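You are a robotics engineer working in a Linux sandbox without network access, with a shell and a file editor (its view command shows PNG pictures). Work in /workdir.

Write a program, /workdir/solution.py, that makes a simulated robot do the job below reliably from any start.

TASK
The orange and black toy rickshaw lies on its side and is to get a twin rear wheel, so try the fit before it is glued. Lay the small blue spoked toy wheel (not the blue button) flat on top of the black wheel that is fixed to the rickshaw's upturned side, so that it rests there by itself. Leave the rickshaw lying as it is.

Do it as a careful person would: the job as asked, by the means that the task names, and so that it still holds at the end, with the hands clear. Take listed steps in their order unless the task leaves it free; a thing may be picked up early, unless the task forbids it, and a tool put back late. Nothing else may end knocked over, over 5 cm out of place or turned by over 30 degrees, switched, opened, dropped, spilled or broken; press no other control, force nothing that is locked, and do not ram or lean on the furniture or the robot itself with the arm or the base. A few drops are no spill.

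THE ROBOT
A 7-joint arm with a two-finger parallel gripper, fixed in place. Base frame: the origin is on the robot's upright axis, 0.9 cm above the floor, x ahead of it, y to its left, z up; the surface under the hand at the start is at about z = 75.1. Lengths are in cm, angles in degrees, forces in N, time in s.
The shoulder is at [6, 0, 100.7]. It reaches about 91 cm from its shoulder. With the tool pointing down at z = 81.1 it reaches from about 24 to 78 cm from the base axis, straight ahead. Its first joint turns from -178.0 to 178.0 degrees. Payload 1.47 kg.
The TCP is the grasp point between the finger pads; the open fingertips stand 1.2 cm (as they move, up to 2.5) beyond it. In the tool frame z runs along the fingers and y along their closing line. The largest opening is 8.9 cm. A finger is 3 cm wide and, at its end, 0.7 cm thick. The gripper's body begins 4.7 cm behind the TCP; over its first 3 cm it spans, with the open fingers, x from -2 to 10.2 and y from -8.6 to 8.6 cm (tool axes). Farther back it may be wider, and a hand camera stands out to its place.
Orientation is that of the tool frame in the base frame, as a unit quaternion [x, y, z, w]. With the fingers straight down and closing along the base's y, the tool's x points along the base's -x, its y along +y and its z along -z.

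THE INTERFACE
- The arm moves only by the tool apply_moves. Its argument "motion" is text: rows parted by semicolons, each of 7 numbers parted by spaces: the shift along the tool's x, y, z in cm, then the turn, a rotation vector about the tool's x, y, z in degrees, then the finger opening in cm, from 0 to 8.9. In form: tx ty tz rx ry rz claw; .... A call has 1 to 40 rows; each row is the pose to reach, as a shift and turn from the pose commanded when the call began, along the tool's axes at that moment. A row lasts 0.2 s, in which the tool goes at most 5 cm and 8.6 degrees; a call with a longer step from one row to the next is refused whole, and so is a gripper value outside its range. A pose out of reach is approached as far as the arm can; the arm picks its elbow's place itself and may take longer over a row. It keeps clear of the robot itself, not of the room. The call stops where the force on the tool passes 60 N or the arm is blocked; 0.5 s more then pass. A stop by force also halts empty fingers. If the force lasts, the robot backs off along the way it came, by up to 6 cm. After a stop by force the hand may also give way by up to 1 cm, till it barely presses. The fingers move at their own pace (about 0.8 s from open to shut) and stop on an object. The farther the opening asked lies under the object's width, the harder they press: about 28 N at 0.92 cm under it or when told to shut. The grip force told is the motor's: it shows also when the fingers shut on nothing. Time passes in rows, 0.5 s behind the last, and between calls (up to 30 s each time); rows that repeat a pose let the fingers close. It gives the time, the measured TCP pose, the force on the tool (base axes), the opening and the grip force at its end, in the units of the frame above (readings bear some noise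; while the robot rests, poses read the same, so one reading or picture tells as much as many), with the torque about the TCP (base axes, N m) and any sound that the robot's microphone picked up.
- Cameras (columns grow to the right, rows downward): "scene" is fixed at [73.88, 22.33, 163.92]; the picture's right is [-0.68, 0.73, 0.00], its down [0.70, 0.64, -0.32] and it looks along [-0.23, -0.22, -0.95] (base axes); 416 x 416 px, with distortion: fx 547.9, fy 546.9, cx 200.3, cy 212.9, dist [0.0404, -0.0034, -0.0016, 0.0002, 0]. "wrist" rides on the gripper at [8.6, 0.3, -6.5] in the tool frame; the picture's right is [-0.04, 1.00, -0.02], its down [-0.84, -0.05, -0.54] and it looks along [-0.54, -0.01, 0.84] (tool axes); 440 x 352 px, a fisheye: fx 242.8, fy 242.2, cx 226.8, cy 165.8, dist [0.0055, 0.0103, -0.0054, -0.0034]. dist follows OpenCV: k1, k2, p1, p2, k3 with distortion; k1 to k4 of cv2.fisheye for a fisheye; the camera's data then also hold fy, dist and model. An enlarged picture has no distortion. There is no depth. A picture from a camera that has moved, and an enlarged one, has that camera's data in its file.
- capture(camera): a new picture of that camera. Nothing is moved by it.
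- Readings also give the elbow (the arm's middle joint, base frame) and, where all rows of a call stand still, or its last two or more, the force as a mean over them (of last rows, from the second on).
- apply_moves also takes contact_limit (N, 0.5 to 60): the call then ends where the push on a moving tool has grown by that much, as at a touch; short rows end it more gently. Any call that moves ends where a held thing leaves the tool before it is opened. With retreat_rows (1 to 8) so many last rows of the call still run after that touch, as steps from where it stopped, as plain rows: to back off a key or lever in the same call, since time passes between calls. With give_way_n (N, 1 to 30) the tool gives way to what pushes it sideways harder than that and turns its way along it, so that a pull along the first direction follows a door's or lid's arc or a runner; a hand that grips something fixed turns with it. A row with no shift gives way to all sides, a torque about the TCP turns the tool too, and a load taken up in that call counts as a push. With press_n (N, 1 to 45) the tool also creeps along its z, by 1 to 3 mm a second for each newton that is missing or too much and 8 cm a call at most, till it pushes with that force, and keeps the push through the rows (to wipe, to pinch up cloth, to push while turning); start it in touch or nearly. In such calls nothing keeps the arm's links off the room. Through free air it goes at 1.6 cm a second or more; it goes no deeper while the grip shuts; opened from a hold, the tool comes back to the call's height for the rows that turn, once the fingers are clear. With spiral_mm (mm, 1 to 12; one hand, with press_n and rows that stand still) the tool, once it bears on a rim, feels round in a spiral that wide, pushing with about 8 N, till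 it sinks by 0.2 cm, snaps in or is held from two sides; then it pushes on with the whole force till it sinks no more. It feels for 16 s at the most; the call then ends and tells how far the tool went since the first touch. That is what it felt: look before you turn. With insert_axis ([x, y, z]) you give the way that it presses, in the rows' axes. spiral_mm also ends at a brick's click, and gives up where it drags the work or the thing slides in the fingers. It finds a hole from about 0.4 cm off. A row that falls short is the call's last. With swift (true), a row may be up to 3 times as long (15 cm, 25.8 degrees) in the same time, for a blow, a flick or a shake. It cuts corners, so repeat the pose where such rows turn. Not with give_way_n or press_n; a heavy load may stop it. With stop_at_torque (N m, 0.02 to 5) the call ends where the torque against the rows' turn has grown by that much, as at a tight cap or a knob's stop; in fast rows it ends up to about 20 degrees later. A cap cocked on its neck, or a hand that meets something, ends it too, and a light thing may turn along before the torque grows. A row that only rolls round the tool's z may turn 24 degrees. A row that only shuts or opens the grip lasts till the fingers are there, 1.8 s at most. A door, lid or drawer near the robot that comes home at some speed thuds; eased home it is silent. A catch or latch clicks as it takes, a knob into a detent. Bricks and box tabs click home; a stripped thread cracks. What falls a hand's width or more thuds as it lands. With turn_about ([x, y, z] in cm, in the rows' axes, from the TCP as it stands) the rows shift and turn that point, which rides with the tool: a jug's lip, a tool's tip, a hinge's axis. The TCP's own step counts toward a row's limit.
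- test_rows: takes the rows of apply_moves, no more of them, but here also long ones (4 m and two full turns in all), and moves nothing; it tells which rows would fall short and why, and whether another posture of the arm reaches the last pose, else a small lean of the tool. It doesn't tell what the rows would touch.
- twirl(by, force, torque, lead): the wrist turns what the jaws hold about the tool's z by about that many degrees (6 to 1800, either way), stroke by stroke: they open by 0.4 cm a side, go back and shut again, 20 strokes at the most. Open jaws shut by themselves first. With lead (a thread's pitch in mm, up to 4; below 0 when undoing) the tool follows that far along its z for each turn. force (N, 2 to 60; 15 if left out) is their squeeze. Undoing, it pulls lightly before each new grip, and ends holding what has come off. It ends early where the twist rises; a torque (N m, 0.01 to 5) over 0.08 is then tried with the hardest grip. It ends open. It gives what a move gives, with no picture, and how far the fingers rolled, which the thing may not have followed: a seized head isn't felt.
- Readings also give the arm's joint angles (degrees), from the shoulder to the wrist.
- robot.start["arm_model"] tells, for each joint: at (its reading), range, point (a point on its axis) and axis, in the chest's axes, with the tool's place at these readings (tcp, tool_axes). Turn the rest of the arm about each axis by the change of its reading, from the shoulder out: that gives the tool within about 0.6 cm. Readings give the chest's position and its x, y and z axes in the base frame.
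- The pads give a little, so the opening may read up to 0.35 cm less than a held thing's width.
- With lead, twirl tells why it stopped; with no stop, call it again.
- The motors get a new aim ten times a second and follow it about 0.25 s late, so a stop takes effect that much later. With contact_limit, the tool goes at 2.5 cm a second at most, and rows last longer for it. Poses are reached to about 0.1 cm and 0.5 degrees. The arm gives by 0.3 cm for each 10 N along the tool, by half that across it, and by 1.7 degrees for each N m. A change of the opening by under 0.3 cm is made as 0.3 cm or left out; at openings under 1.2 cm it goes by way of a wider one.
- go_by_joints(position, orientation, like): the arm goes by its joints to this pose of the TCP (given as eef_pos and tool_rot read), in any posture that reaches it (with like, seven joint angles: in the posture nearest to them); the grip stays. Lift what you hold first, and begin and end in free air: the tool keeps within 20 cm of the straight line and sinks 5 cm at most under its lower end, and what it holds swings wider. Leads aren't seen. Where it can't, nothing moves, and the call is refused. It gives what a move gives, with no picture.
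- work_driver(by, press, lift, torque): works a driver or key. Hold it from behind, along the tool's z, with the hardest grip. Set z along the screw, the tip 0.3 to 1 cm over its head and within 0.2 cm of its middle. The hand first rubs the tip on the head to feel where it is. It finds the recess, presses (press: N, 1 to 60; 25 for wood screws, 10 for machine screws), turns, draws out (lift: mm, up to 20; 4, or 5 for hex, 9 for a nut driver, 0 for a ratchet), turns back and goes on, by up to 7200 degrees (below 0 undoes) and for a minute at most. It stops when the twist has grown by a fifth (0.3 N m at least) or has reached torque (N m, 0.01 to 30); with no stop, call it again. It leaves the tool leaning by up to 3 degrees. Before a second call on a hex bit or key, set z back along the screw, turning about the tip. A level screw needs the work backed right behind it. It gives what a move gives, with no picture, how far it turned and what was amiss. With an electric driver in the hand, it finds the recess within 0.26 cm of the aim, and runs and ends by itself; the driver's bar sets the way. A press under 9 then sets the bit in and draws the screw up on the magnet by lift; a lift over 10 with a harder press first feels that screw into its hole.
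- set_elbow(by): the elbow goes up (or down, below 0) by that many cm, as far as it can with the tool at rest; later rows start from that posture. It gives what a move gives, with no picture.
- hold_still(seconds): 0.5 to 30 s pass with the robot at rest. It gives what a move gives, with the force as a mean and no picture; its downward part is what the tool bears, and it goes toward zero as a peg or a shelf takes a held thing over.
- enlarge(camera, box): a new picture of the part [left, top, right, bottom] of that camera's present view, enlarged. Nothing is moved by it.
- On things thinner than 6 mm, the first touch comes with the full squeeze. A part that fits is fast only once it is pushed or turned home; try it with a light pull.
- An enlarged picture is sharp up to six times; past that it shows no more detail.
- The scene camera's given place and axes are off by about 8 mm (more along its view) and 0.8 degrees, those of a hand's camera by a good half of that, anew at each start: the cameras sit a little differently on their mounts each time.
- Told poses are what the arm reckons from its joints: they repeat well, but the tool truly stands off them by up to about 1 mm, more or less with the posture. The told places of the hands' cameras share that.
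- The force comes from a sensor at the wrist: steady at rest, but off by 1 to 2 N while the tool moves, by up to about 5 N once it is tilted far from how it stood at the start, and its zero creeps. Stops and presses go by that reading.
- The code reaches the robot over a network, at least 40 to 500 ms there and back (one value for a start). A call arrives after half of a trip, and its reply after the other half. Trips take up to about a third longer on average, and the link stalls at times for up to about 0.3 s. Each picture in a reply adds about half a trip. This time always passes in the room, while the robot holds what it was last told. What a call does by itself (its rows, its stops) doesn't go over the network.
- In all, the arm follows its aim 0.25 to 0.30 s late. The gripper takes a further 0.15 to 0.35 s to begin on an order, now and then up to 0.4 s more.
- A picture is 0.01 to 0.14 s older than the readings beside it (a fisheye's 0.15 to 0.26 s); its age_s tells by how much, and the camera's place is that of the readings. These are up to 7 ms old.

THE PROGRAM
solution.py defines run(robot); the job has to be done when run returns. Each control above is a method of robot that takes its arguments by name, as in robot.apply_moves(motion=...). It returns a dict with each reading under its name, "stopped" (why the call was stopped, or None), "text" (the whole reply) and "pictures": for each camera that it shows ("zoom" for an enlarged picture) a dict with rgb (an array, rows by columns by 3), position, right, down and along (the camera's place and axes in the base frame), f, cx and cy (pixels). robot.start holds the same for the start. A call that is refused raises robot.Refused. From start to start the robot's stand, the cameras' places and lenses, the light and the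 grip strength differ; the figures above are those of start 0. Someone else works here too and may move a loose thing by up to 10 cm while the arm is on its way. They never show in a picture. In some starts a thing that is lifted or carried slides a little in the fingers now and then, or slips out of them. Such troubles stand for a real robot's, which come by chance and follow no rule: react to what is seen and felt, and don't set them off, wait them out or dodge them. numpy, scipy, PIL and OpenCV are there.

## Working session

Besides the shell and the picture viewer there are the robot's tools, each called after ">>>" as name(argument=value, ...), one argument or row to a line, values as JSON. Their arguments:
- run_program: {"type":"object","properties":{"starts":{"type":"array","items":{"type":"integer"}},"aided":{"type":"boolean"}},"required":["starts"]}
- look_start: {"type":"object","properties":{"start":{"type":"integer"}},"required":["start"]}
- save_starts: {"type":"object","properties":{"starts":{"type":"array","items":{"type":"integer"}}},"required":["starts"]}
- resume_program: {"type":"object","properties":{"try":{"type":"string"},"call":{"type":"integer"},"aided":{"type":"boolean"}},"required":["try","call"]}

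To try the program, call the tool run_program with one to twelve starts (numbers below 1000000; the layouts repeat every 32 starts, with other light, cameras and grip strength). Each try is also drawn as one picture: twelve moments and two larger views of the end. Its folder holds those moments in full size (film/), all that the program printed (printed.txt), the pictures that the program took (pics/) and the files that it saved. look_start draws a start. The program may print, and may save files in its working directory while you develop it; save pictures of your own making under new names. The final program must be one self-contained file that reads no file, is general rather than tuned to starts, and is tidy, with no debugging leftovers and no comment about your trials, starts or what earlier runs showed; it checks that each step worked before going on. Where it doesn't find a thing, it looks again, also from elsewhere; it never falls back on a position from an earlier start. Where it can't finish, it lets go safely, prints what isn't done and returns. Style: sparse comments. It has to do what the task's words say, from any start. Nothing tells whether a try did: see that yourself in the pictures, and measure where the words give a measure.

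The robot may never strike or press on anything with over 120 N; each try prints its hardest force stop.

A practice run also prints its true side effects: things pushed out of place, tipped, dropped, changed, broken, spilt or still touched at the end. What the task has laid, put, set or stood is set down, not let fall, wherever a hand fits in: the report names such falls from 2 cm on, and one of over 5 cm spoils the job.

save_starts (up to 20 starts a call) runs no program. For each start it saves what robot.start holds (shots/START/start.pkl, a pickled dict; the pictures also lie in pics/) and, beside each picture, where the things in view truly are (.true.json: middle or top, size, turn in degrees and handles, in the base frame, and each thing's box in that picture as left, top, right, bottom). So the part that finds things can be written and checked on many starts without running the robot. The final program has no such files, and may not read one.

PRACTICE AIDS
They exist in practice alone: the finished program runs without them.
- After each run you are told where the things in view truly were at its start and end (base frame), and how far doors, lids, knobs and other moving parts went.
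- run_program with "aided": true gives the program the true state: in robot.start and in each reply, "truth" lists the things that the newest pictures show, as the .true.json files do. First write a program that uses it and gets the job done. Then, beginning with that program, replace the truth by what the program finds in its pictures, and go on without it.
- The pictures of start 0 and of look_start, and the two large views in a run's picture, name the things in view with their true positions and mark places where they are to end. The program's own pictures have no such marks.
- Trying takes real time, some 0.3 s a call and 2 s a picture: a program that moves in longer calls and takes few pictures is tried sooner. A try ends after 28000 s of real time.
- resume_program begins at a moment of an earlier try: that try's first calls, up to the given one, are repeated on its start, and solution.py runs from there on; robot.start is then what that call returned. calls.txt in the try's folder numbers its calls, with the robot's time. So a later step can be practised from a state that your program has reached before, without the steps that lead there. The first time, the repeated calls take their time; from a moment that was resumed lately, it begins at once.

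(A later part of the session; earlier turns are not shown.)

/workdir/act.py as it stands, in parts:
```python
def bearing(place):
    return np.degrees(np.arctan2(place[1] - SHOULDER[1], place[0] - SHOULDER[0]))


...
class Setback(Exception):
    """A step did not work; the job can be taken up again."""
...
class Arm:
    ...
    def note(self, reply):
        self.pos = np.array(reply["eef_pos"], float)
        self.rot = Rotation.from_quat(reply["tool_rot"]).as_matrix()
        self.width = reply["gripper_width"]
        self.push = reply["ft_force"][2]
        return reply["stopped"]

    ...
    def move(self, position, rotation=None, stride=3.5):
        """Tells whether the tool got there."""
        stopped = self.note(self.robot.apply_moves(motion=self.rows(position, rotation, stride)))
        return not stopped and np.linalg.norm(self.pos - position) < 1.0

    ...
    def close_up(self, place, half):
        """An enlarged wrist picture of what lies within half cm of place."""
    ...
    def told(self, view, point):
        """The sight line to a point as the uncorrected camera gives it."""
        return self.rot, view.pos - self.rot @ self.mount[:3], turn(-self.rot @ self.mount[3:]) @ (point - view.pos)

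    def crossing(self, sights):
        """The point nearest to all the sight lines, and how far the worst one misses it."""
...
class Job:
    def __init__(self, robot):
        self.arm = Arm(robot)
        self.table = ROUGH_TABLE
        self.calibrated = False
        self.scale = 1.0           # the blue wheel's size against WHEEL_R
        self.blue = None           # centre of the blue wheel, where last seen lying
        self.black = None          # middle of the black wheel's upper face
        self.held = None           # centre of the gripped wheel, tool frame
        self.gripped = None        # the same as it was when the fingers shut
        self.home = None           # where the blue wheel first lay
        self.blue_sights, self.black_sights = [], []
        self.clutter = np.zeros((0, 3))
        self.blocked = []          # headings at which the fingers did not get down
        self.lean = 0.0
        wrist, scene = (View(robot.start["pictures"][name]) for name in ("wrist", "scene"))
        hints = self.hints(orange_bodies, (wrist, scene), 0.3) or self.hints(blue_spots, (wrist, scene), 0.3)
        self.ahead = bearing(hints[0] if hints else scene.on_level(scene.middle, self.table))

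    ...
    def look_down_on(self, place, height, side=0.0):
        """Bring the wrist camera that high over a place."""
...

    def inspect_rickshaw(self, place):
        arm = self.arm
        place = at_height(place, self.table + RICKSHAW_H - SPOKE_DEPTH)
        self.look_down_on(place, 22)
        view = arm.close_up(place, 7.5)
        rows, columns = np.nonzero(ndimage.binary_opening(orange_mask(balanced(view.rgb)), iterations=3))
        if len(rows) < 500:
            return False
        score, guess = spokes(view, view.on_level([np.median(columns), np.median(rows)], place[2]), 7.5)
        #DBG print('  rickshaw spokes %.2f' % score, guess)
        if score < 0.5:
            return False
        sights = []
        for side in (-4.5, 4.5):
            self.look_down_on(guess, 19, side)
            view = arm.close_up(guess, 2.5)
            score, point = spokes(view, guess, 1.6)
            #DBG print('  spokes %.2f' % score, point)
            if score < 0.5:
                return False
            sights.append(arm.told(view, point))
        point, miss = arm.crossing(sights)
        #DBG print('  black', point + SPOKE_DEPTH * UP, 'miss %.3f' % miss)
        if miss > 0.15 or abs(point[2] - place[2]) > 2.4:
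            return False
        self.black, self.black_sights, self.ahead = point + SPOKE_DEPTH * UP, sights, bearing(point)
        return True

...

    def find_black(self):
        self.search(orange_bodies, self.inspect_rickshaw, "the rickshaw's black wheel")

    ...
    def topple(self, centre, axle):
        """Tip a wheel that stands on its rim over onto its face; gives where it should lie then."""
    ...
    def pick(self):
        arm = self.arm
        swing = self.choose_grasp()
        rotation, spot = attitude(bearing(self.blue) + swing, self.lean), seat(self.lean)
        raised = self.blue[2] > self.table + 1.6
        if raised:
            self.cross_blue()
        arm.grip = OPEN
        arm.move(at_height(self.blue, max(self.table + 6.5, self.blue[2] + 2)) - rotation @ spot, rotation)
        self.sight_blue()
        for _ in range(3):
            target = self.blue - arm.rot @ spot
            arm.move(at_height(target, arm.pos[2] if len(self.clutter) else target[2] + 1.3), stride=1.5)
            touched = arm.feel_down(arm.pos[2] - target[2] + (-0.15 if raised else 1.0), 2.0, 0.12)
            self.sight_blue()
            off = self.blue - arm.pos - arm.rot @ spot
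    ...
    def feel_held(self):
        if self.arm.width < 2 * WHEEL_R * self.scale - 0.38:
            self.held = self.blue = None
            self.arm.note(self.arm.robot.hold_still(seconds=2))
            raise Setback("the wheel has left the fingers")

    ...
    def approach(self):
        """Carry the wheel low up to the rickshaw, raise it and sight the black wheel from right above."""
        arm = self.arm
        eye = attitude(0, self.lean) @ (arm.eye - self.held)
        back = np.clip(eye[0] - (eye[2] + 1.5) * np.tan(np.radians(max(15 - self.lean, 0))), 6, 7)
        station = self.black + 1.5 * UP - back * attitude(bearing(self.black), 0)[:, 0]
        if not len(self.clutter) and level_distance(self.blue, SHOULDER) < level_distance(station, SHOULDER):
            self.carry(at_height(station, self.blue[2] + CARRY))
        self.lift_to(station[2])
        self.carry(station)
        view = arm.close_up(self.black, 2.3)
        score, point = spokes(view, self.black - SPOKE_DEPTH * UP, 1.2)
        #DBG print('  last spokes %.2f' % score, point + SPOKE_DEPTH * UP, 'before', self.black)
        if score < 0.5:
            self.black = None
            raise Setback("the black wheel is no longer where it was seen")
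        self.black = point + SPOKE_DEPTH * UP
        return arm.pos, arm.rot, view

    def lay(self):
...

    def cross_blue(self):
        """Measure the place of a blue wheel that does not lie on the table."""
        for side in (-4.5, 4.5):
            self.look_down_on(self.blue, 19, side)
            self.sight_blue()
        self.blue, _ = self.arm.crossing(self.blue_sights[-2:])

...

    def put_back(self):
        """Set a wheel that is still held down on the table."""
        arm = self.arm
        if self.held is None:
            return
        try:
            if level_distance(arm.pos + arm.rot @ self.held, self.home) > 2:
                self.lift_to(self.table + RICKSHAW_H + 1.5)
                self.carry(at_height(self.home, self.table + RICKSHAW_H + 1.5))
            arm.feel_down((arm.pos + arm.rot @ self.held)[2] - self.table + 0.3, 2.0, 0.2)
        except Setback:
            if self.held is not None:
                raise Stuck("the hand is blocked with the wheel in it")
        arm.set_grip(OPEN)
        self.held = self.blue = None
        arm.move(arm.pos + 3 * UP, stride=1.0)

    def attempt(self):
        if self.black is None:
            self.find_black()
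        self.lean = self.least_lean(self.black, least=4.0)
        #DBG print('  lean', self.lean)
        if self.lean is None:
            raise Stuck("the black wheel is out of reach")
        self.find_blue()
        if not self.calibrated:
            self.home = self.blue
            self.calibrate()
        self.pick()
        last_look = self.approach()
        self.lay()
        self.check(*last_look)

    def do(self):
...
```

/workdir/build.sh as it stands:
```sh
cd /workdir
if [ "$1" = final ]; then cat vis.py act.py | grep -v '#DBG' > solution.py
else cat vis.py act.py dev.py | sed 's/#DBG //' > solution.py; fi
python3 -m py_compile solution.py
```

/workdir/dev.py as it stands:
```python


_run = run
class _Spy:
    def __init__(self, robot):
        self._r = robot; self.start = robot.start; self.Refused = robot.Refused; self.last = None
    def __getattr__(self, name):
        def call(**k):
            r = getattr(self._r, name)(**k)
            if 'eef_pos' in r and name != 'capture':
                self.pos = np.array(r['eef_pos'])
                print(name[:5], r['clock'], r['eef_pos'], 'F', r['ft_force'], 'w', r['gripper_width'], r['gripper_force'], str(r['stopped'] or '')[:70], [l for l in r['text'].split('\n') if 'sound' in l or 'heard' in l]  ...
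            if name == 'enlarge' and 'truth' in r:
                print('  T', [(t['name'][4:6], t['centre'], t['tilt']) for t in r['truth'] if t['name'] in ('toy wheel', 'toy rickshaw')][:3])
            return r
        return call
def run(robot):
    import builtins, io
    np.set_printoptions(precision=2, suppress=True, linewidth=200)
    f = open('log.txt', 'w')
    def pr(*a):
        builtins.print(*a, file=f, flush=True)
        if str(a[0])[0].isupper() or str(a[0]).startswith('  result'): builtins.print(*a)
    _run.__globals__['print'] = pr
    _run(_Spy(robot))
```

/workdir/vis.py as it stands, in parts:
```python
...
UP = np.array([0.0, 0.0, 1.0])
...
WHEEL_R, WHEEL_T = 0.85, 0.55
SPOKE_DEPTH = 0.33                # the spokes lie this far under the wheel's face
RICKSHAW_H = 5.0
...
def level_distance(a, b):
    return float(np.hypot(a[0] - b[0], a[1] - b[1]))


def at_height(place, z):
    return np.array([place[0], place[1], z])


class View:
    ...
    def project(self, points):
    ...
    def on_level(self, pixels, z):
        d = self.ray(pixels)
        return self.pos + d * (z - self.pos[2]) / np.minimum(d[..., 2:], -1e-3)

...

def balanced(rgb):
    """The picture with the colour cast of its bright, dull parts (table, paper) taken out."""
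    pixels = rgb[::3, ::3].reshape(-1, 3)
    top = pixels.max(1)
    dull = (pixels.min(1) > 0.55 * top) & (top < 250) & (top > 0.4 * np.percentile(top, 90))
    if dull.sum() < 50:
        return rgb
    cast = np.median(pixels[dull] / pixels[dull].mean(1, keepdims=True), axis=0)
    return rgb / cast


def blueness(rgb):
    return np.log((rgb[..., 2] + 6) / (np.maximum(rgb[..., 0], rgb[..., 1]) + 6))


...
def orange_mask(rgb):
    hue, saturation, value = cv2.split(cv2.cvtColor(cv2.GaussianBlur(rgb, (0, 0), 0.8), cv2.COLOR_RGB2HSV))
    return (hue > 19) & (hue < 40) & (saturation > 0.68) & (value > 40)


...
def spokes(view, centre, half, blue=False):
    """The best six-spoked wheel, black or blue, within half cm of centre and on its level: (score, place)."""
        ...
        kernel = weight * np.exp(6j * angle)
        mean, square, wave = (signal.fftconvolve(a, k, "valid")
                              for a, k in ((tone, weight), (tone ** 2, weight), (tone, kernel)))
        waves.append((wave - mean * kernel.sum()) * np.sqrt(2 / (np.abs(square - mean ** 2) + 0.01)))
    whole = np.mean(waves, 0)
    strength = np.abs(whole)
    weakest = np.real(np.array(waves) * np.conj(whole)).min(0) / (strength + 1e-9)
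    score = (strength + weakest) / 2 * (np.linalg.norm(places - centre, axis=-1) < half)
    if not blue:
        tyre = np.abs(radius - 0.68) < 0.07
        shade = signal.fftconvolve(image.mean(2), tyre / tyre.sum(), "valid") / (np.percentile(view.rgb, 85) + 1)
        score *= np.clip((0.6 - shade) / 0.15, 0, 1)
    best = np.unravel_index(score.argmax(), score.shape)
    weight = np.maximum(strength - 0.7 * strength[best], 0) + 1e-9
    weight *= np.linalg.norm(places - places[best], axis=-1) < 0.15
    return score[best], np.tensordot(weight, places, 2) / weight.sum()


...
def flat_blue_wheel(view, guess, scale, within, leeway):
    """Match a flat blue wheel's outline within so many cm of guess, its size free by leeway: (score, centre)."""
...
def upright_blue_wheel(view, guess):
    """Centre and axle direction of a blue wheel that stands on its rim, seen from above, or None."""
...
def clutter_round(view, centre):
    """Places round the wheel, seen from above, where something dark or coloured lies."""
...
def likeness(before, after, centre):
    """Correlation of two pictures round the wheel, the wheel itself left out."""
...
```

```bash
cd /workdir && ls runs/012_start9/pics | grep png | head -50 | tr '\n' ' '; sed -n 75,100p runs/012_start9/log.txt | grep -v "  T" | cut -c1-110; cat mos.py
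```

```text
000_scene.png 000_wrist.png 002_wrist.png 003_scene.png 005_zoom.png 007_zoom.png 010_zoom.png 013_wrist.png 014_scene.png 016_wrist.png 017_scene.png 019_zoom.png 021_zoom.png 024_zoom.png 026_zoom.png 029_zoom.png 033_zoom.png 038_zoom.png 041_zoom.png 046_zoom.png 052_wrist.png 053_scene.png 057_wrist.png 058_scene.png 060_wrist.png 061_scene.png 063_wrist.png 064_scene.png 066_wrist.png 067_scene.png 068_wrist.png 069_scene.png 071_zoom.png 072_wrist.png 073_scene.png 075_zoom.png 076_wrist.png 077_scene.png 079_zoom.png 083_wrist.png 084_scene.png 086_zoom.png 110_zoom.png 114_wrist.png 115_scene.png 118_wrist.png 119_scene.png 121_wrist.png 122_scene.png 124_wrist.png   blue 0.02 [  6.11 -72.86  76.13]
Trying again: the blue wheel is no longer where it was seen.
  lean 6.734940341939847
apply 102.8 [5.6, -73.04, 87.22] F [-0.4, 0.3, 0.8] w 8.84 0.0  
go_by 106.1 [6.43, -49.95, 101.72] F [-0.5, 0.8, 0.0] w 8.84 0.1  
apply 109.0 [7.11, -68.19, 97.04] F [-0.4, 0.8, 0.6] w 8.84 0.1  
go_by 111.8 [34.98, -40.66, 101.66] F [-0.8, -0.1, 0.5] w 8.84 0.1  
go_by 115.1 [-22.36, -41.14, 101.68] F [-0.7, 0.9, -0.5] w 8.84 0.1  
apply 120.4 [-12.31, -77.34, 86.53] F [-0.5, 1.0, 0.3] w 8.84 0.0  
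  inspect blue 0.94 spokes 0.09 [-13.95 -80.43  79.61]
apply 124.2 [12.39, -66.99, 87.52] F [-0.3, 0.6, 0.5] w 8.84 0.0  
  inspect blue 0.05 spokes 0.02 [  8.83 -71.22  75.92]
apply 128.1 [-12.9, -77.5, 86.63] F [-0.3, 1.3, 0.1] w 8.84 0.1  
  inspect blue 0.93 spokes 0.04 [-14.04 -80.46  79.73]
apply 130.1 [-12.9, -77.56, 89.7] F [-0.4, 1.0, -0.1] w 8.84 0.0  
go_by 132.6 [6.39, -49.94, 101.61] F [-0.4, 0.9, -0.2] w 8.84 0.1  
apply 135.9 [8.26, -71.04, 87.29] F [-0.3, 0.7, 0.4] w 8.84 0.1  
  inspect blue 0.87 spokes 0.64 [  6.33 -73.11  77.22]
apply 139.5 [5.76, -73.26, 84.61] F [0.0, 0.5, 0.1] w 2.73 0.1  
  blue 0.02 [  6.01 -72.89  76.28]
Trying again: the blue wheel is no longer where it was seen.
import sys,cv2,numpy as np,os
def mos(files,out,cols=4,w=400):
    ims=[]
    for f in files:
        im=cv2.imread(f) if isinstance(f,str) else f
        s=w/max(im.shape[:2]); im=cv2.resize(im,None,fx=s,fy=s,interpolation=cv2.INTER_AREA if s<1 else cv2.INTER_CUBIC)
        c=np.zeros((w,w,3),np.uint8); c[:im.shape[0],:im.shape[1]]=im[:w,:w]
        if isinstance(f,str): cv2.putText(c,f.split('/')[-3][-12:]+' '+os.path.basename(f)[:-4],(3,14),0,0.45,(0,255,0),1)
        ims.append(c)
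    while len(ims)%cols: ims.append(ims[0]*0)
    cv2.imwrite(out,np.vstack([np.hstack(ims[i:i+cols]) for i in range(0,len(ims),cols)]))
if __name__=='__main__':
    mos(sys.argv[3:],'/workdir/pics/m.png',int(sys.argv[1]),int(sys.argv[2]))
```

View /workdir/runs/012_start9/film.png

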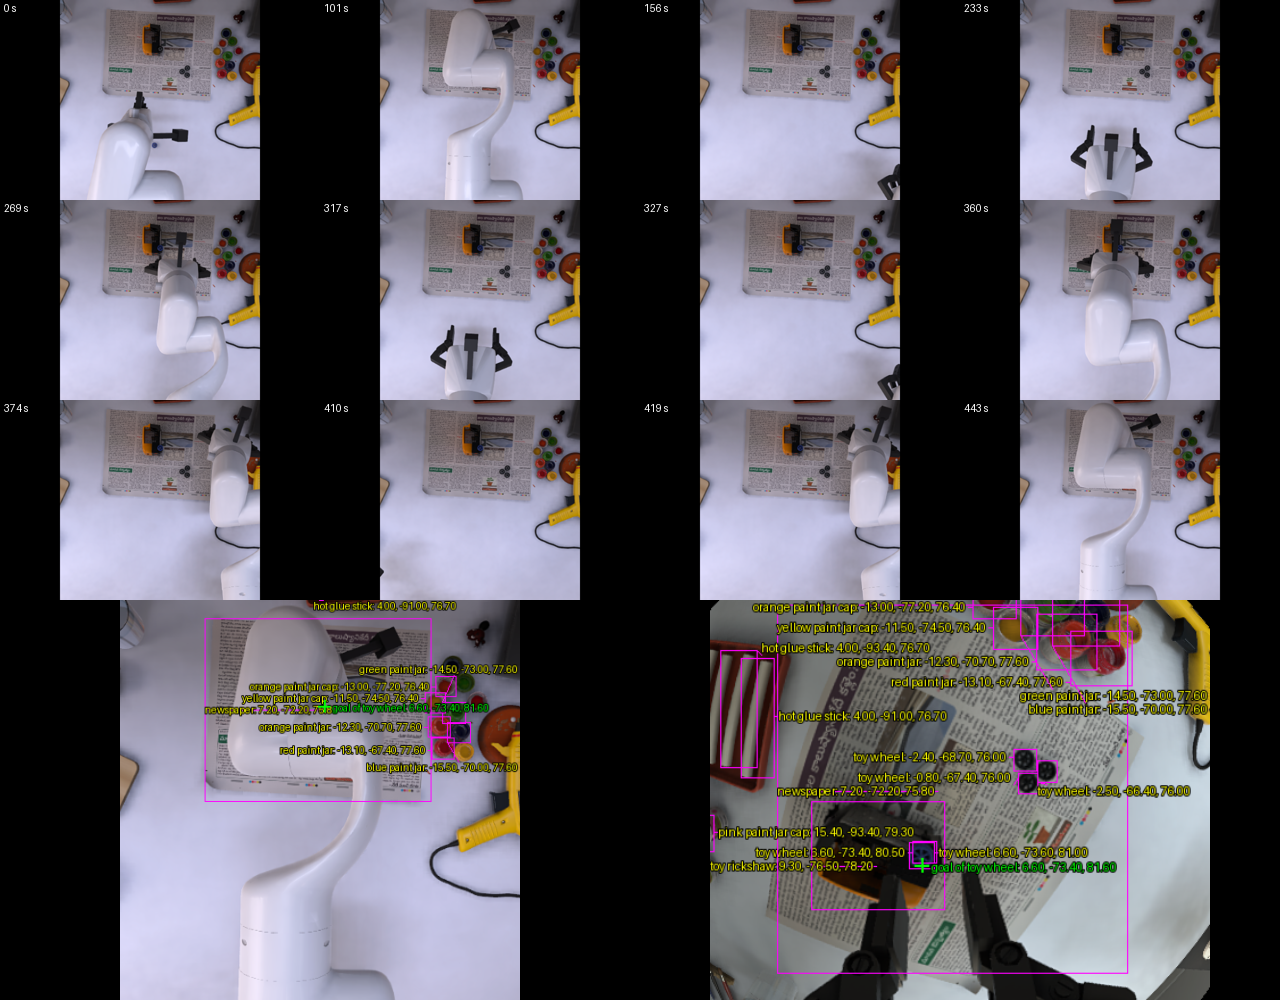

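```bash
cd /workdir && P=runs/012_start9/pics; python3 mos.py 3 420 $P/052_wrist.png $P/058_scene.png $P/060_wrist.png $P/075_zoom.png $P/086_zoom.png $P/005_zoom.png
```

```text
(no output)
```

View /workdir/pics/m.png

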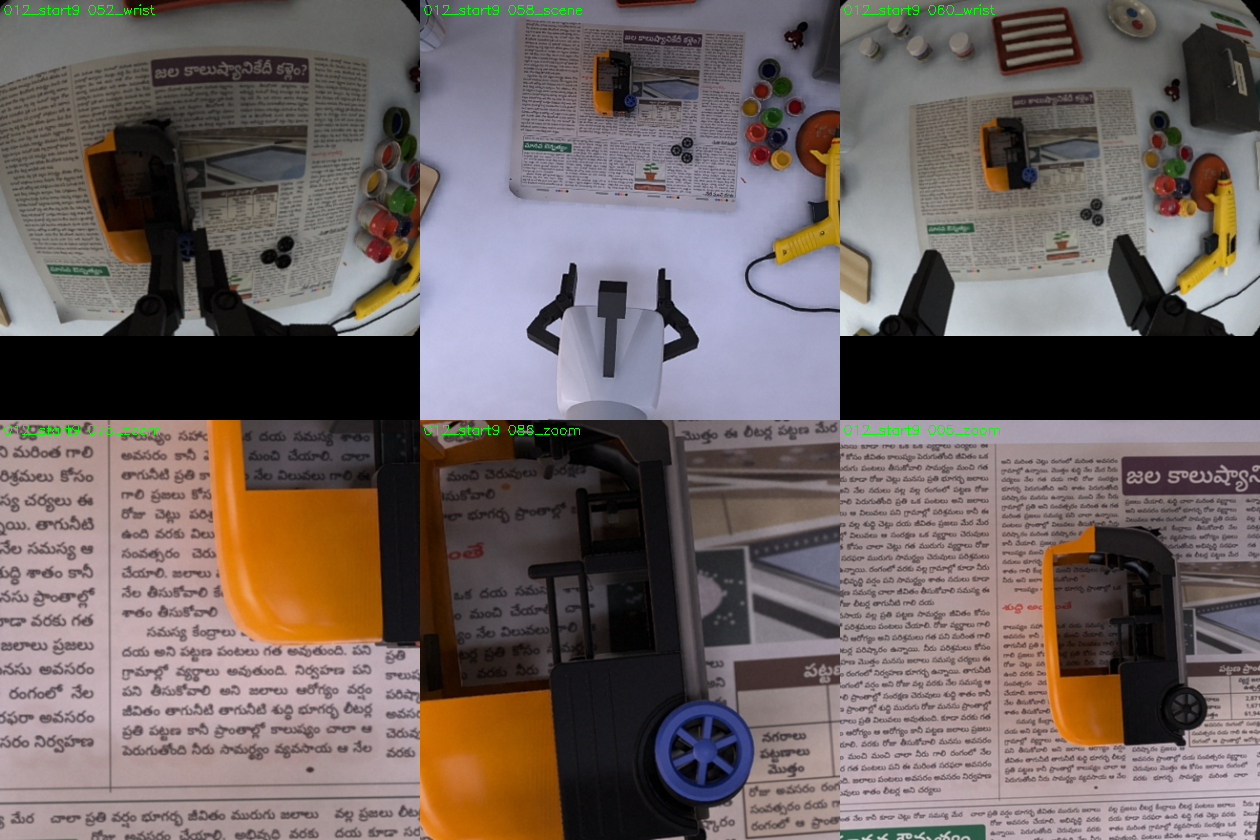

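```bash
cd /workdir && cp act.py act_v1.py && python3 - <<'E'
s=open('act.py').read()
def rep(a,b):
    global s
    assert s.count(a)==1,(s.count(a),a)
    s=s.replace(a,b)
def between(a,b,new):
    global s
    s=s[:s.index(a)]+new+s[s.index(b):]

between("    def inspect_rickshaw(self","    def find_black(self",'''    def cross_spokes(self, guess, within, blue=False):
        """Sight a wheel's spokes from two sides; gives the middle of its upper face (or None) and the sight lines."""
        arm, sights = self.arm, []
        for side in (-4.5, 4.5, 0):
            self.look_down_on(guess, 19, side)
            view = arm.close_up(guess, within + 0.9)
            score, point = spokes(view, guess, within, blue)
            #DBG print('  %sspokes %.2f' % ('B' * blue, score), point)
            if score > 0.45:
                sights.append(arm.told(view, point))
            if len(sights) == 2:
                point, miss = arm.crossing(sights)
                #DBG print('  face', point + SPOKE_DEPTH * UP, 'miss %.3f' % miss)
                return (point + SPOKE_DEPTH * UP if miss < 0.15 else None), sights
        return None, sights

    def inspect_rickshaw(self, place):
        place = at_height(place, self.table + RICKSHAW_H - SPOKE_DEPTH)
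        self.look_down_on(place, 22)
        view = self.arm.close_up(place, 7.5)
        rows, columns = np.nonzero(ndimage.binary_opening(orange_mask(balanced(view.rgb)), iterations=3))
        if len(rows) < 500:
            return False
        score, guess = spokes(view, view.on_level([np.median(columns), np.median(rows)], place[2]), 7.5)
        #DBG print('  rickshaw spokes %.2f' % score, guess)
        if score < 0.5:
            return False
        face, sights = self.cross_spokes(guess, 1.6)
        if face is None or abs(face[2] - self.table - RICKSHAW_H) > 2.4:
            return False
        self.black, self.black_sights, self.ahead = face, sights, bearing(face)
        return True

    def inspect_blue(self, place):
        for _ in range(3):
            self.look_down_on(place, 21)
            view = self.arm.close_up(place, 6)
            score, centre = flat_blue_wheel(view, place, self.scale, 5, 0.32)
            spoked, _ = spokes(view, centre + 0.1 * UP, 0.3, blue=True)
            #DBG print('  inspect blue %.2f spokes %.2f' % (score, spoked), centre)
            if score > 0.5 and spoked > 0.45:
                break
            upright = upright_blue_wheel(view, at_height(place, self.table + WHEEL_R))
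            if upright is None or not self.calibrated:
                return False
            place = self.topple(*upright)
        else:
            return False
        if self.calibrated:
            face, _ = self.cross_spokes(centre, 1.8, blue=True)
            if face is None:
                return False
            raised = face[2] > self.table + WHEEL_T + 0.5
            centre = view.on_level(view.project(centre), (face[2] if raised else self.table + WHEEL_T) - WHEEL_T / 2)
        self.blue, self.clutter = centre, clutter_round(view, centre)
        return True

''')
rep('''            self.held = self.blue = None
            self.arm.note(self.arm.robot.hold_still(seconds=2))
''','''            self.held, self.blue = None, at_height(self.arm.pos, self.table + RICKSHAW_H / 2)
            self.arm.note(self.arm.robot.hold_still(seconds=2))
''')
rep("        return arm.pos, arm.rot, view\n","        self.last_look = arm.pos, arm.rot, view\n")
rep("        self.blue_sights, self.black_sights = [], []\n","        self.last_look = None      # pose and picture of the black wheel just before laying\n        self.blue_sights, self.black_sights = [], []\n")
between("    def cross_blue(self","    def put_back(self",'''    def in_place(self):
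        goal = self.black + WHEEL_T / 2 * UP
        return level_distance(self.blue, goal) < 0.3 and abs(self.blue[2] - goal[2]) < 0.4

    def check(self):
        """The rickshaw must look as it did before laying, with the blue wheel flat over the black one."""
        (position, rotation, before), self.last_look = self.last_look, None
        self.arm.move(position + UP, rotation, 1.5)
        self.arm.move(position, stride=1.0)
        alike = likeness(before, self.arm.close_up(self.black, 2.3), self.black)
        face, _ = self.cross_spokes(self.blue, 1.2, blue=True)
        if face is None:
            raise Setback("the blue wheel has not stayed on the black one")
        self.blue = face - WHEEL_T / 2 * UP
        #DBG print('  result', self.blue - self.black - WHEEL_T / 2 * UP, 'alike %.2f' % alike)
        if alike < 0.6 or not self.in_place():
            raise Setback("the blue wheel does not lie squarely on the black one")

''')
rep('''        if raised:
            self.cross_blue()
''','')
rep("raised = self.blue[2] > self.table + 1.6","raised = self.blue[2] > self.table + WHEEL_T")
rep('''        self.pick()
        last_look = self.approach()
        self.lay()
        self.check(*last_look)
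''','''        if not (self.last_look and self.in_place()):
            self.pick()
            self.approach()
            self.lay()
        self.check()
''')
open('act.py','w').write(s)
v=open('vis.py').read()
old=v[v.index("    if not blue:\n        tyre"):v.index("    best = np.unravel_index(score.argmax(), score.shape)\n    weight = np.maximum(strength")]
new='''    tyre = np.abs(radius - 0.68) < 0.07
    if blue:
        score *= np.clip(signal.fftconvolve(blueness(balanced(image)), tyre / tyre.sum(), "valid") / 0.15, 0, 1)
    else:
        shade = signal.fftconvolve(image.mean(2), tyre / tyre.sum(), "valid") / (np.percentile(view.rgb, 85) + 1)
        score *= np.clip((0.6 - shade) / 0.15, 0, 1)
'''
open('vis.py','w').write(v.replace(old,new))
E
grep -h "^  result" runs/01[12]_*/log.txt | wc -l
python3 - <<'E'
import glob,re,numpy as np
for d in sorted(glob.glob('/workdir/runs/01[12]_*')):
    L=open(d+'/log.txt').read().split('\n')
    for i,l in enumerate(L):
        if l.startswith('  last spokes'):
            est=np.array(re.findall(r'\[([^]]*)\]',l)[0].split(),float); T=eval(L[i-1][3:])
            print(d[-11:],np.round(est-np.array(T[1][1])-[0,0,0.275],2))
E
sh build.sh
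```

```text
11
/011_start0 [0.06 0.04 0.02]
/011_start1 [-0.02 -0.09 -0.1 ]
/011_start3 [0.03 0.18 0.13]
/011_start7 [-0.03 -0.05  0.06]
012_start10 [-0.12  0.08 -0.03]
012_start11 [ 0.04 -0.12  0.01]
/012_start3 [0.02 0.18 0.09]
/012_start4 [ 0.01 -0.13  0.05]
/012_start5 [-0.1  -0.04 -0.09]
/012_start6 [ 0.01 -0.12  0.05]
/012_start8 [-0.09  0.02 -0.09]
/012_start9 [ 0.03  0.04 -0.07]
```

```bash
cd /workdir && python3 - <<'E'
v=open('vis.py').read()
old=v[v.index("def balanced(rgb)"):v.index("def blueness(rgb)")]
new='''def colour_cast(rgb):
    """The tint of the picture's bright, dull parts (table, paper)."""
    pixels = rgb[::3, ::3].reshape(-1, 3)
    top = pixels.max(1)
    dull = (pixels.min(1) > 0.55 * top) & (top < 250) & (top > 0.4 * np.percentile(top, 90))
    return np.median(pixels[dull] / pixels[dull].mean(1, keepdims=True), axis=0) if dull.sum() >= 50 else 1.0


def balanced(rgb):
    return rgb / colour_cast(rgb)


'''
v=v.replace(old,new)
old=v[v.index("    tyre = np.abs(radius - 0.68)"):v.index("    best = np.unravel_index(score.argmax(), score.shape)\n    weight = np.maximum(strength")]
new='''    tyre = np.abs(radius - 0.68) < 0.07
    tyre = tyre / tyre.sum()
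    if blue:
        score *= np.clip(signal.fftconvolve(blueness(image / colour_cast(view.rgb)), tyre, "valid") / 0.15, 0, 1)
    else:
        shade = signal.fftconvolve(image.mean(2), tyre, "valid") / (np.percentile(view.rgb, 85) + 1)
        score *= np.clip((0.6 - shade) / 0.15, 0, 1)
'''
v=v.replace(old,new)
open('vis.py','w').write(v)
d=open('dev.py').read()
d=d.replace("self.last = None\n","""self.last = None
        rng = np.random.default_rng(int(np.asarray(robot.start['pictures']['scene']['rgb'], np.int64).sum()))
        self.drop_at = rng.uniform(*DROP) if DROP else 1e9; self.path = 0; self.w = 8.9
""",1)
d=d.replace("            r = getattr(self._r, name)(**k)\n","""            inject = False
            if name == 'apply_moves' and 1.4 < self.w < 2.0 and 'contact_limit' not in k:
                rows = np.array([[float(x) for x in row.split()] for row in k['motion'].split(';')])
                cum = self.path + np.linalg.norm(rows[:, :3], axis=1); self.path = cum[-1]
                if cum[-1] > self.drop_at:
                    i = int(np.argmax(cum > self.drop_at)); rows[i:, 6] = 2.4; rows = rows[:i + 3]
                    k = dict(motion='; '.join(' '.join('%.3f' % x for x in row) for row in rows)); inject = True
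                    print('Inject drop at %.1f' % self.drop_at); self.drop_at = 1e9
            r = getattr(self._r, name)(**k)
            if inject: r = self._r.apply_moves(motion='0 0 0 0 0 0 0.7; 0 0 0 0 0 0 0.7')
            self.w = r.get('gripper_width', self.w)
""")
d=d.replace("_run = run\n","DROP = None\n_run = run\n")
open('dev.py','w').write(d)
E
cat > build.sh <<'E'
cd /workdir
if [ "$1" = final ]; then cat vis.py act.py | grep -v '#DBG' > solution.py
else cat vis.py act.py dev.py | sed "s/#DBG //; s/^DROP = None/DROP = ${1:-None}/" > solution.py; fi
python3 -m py_compile solution.py
E
sh build.sh "(28,37.5)"; grep -n "^DROP" solution.py
```

```text
798:DROP = (28,37.5)
```

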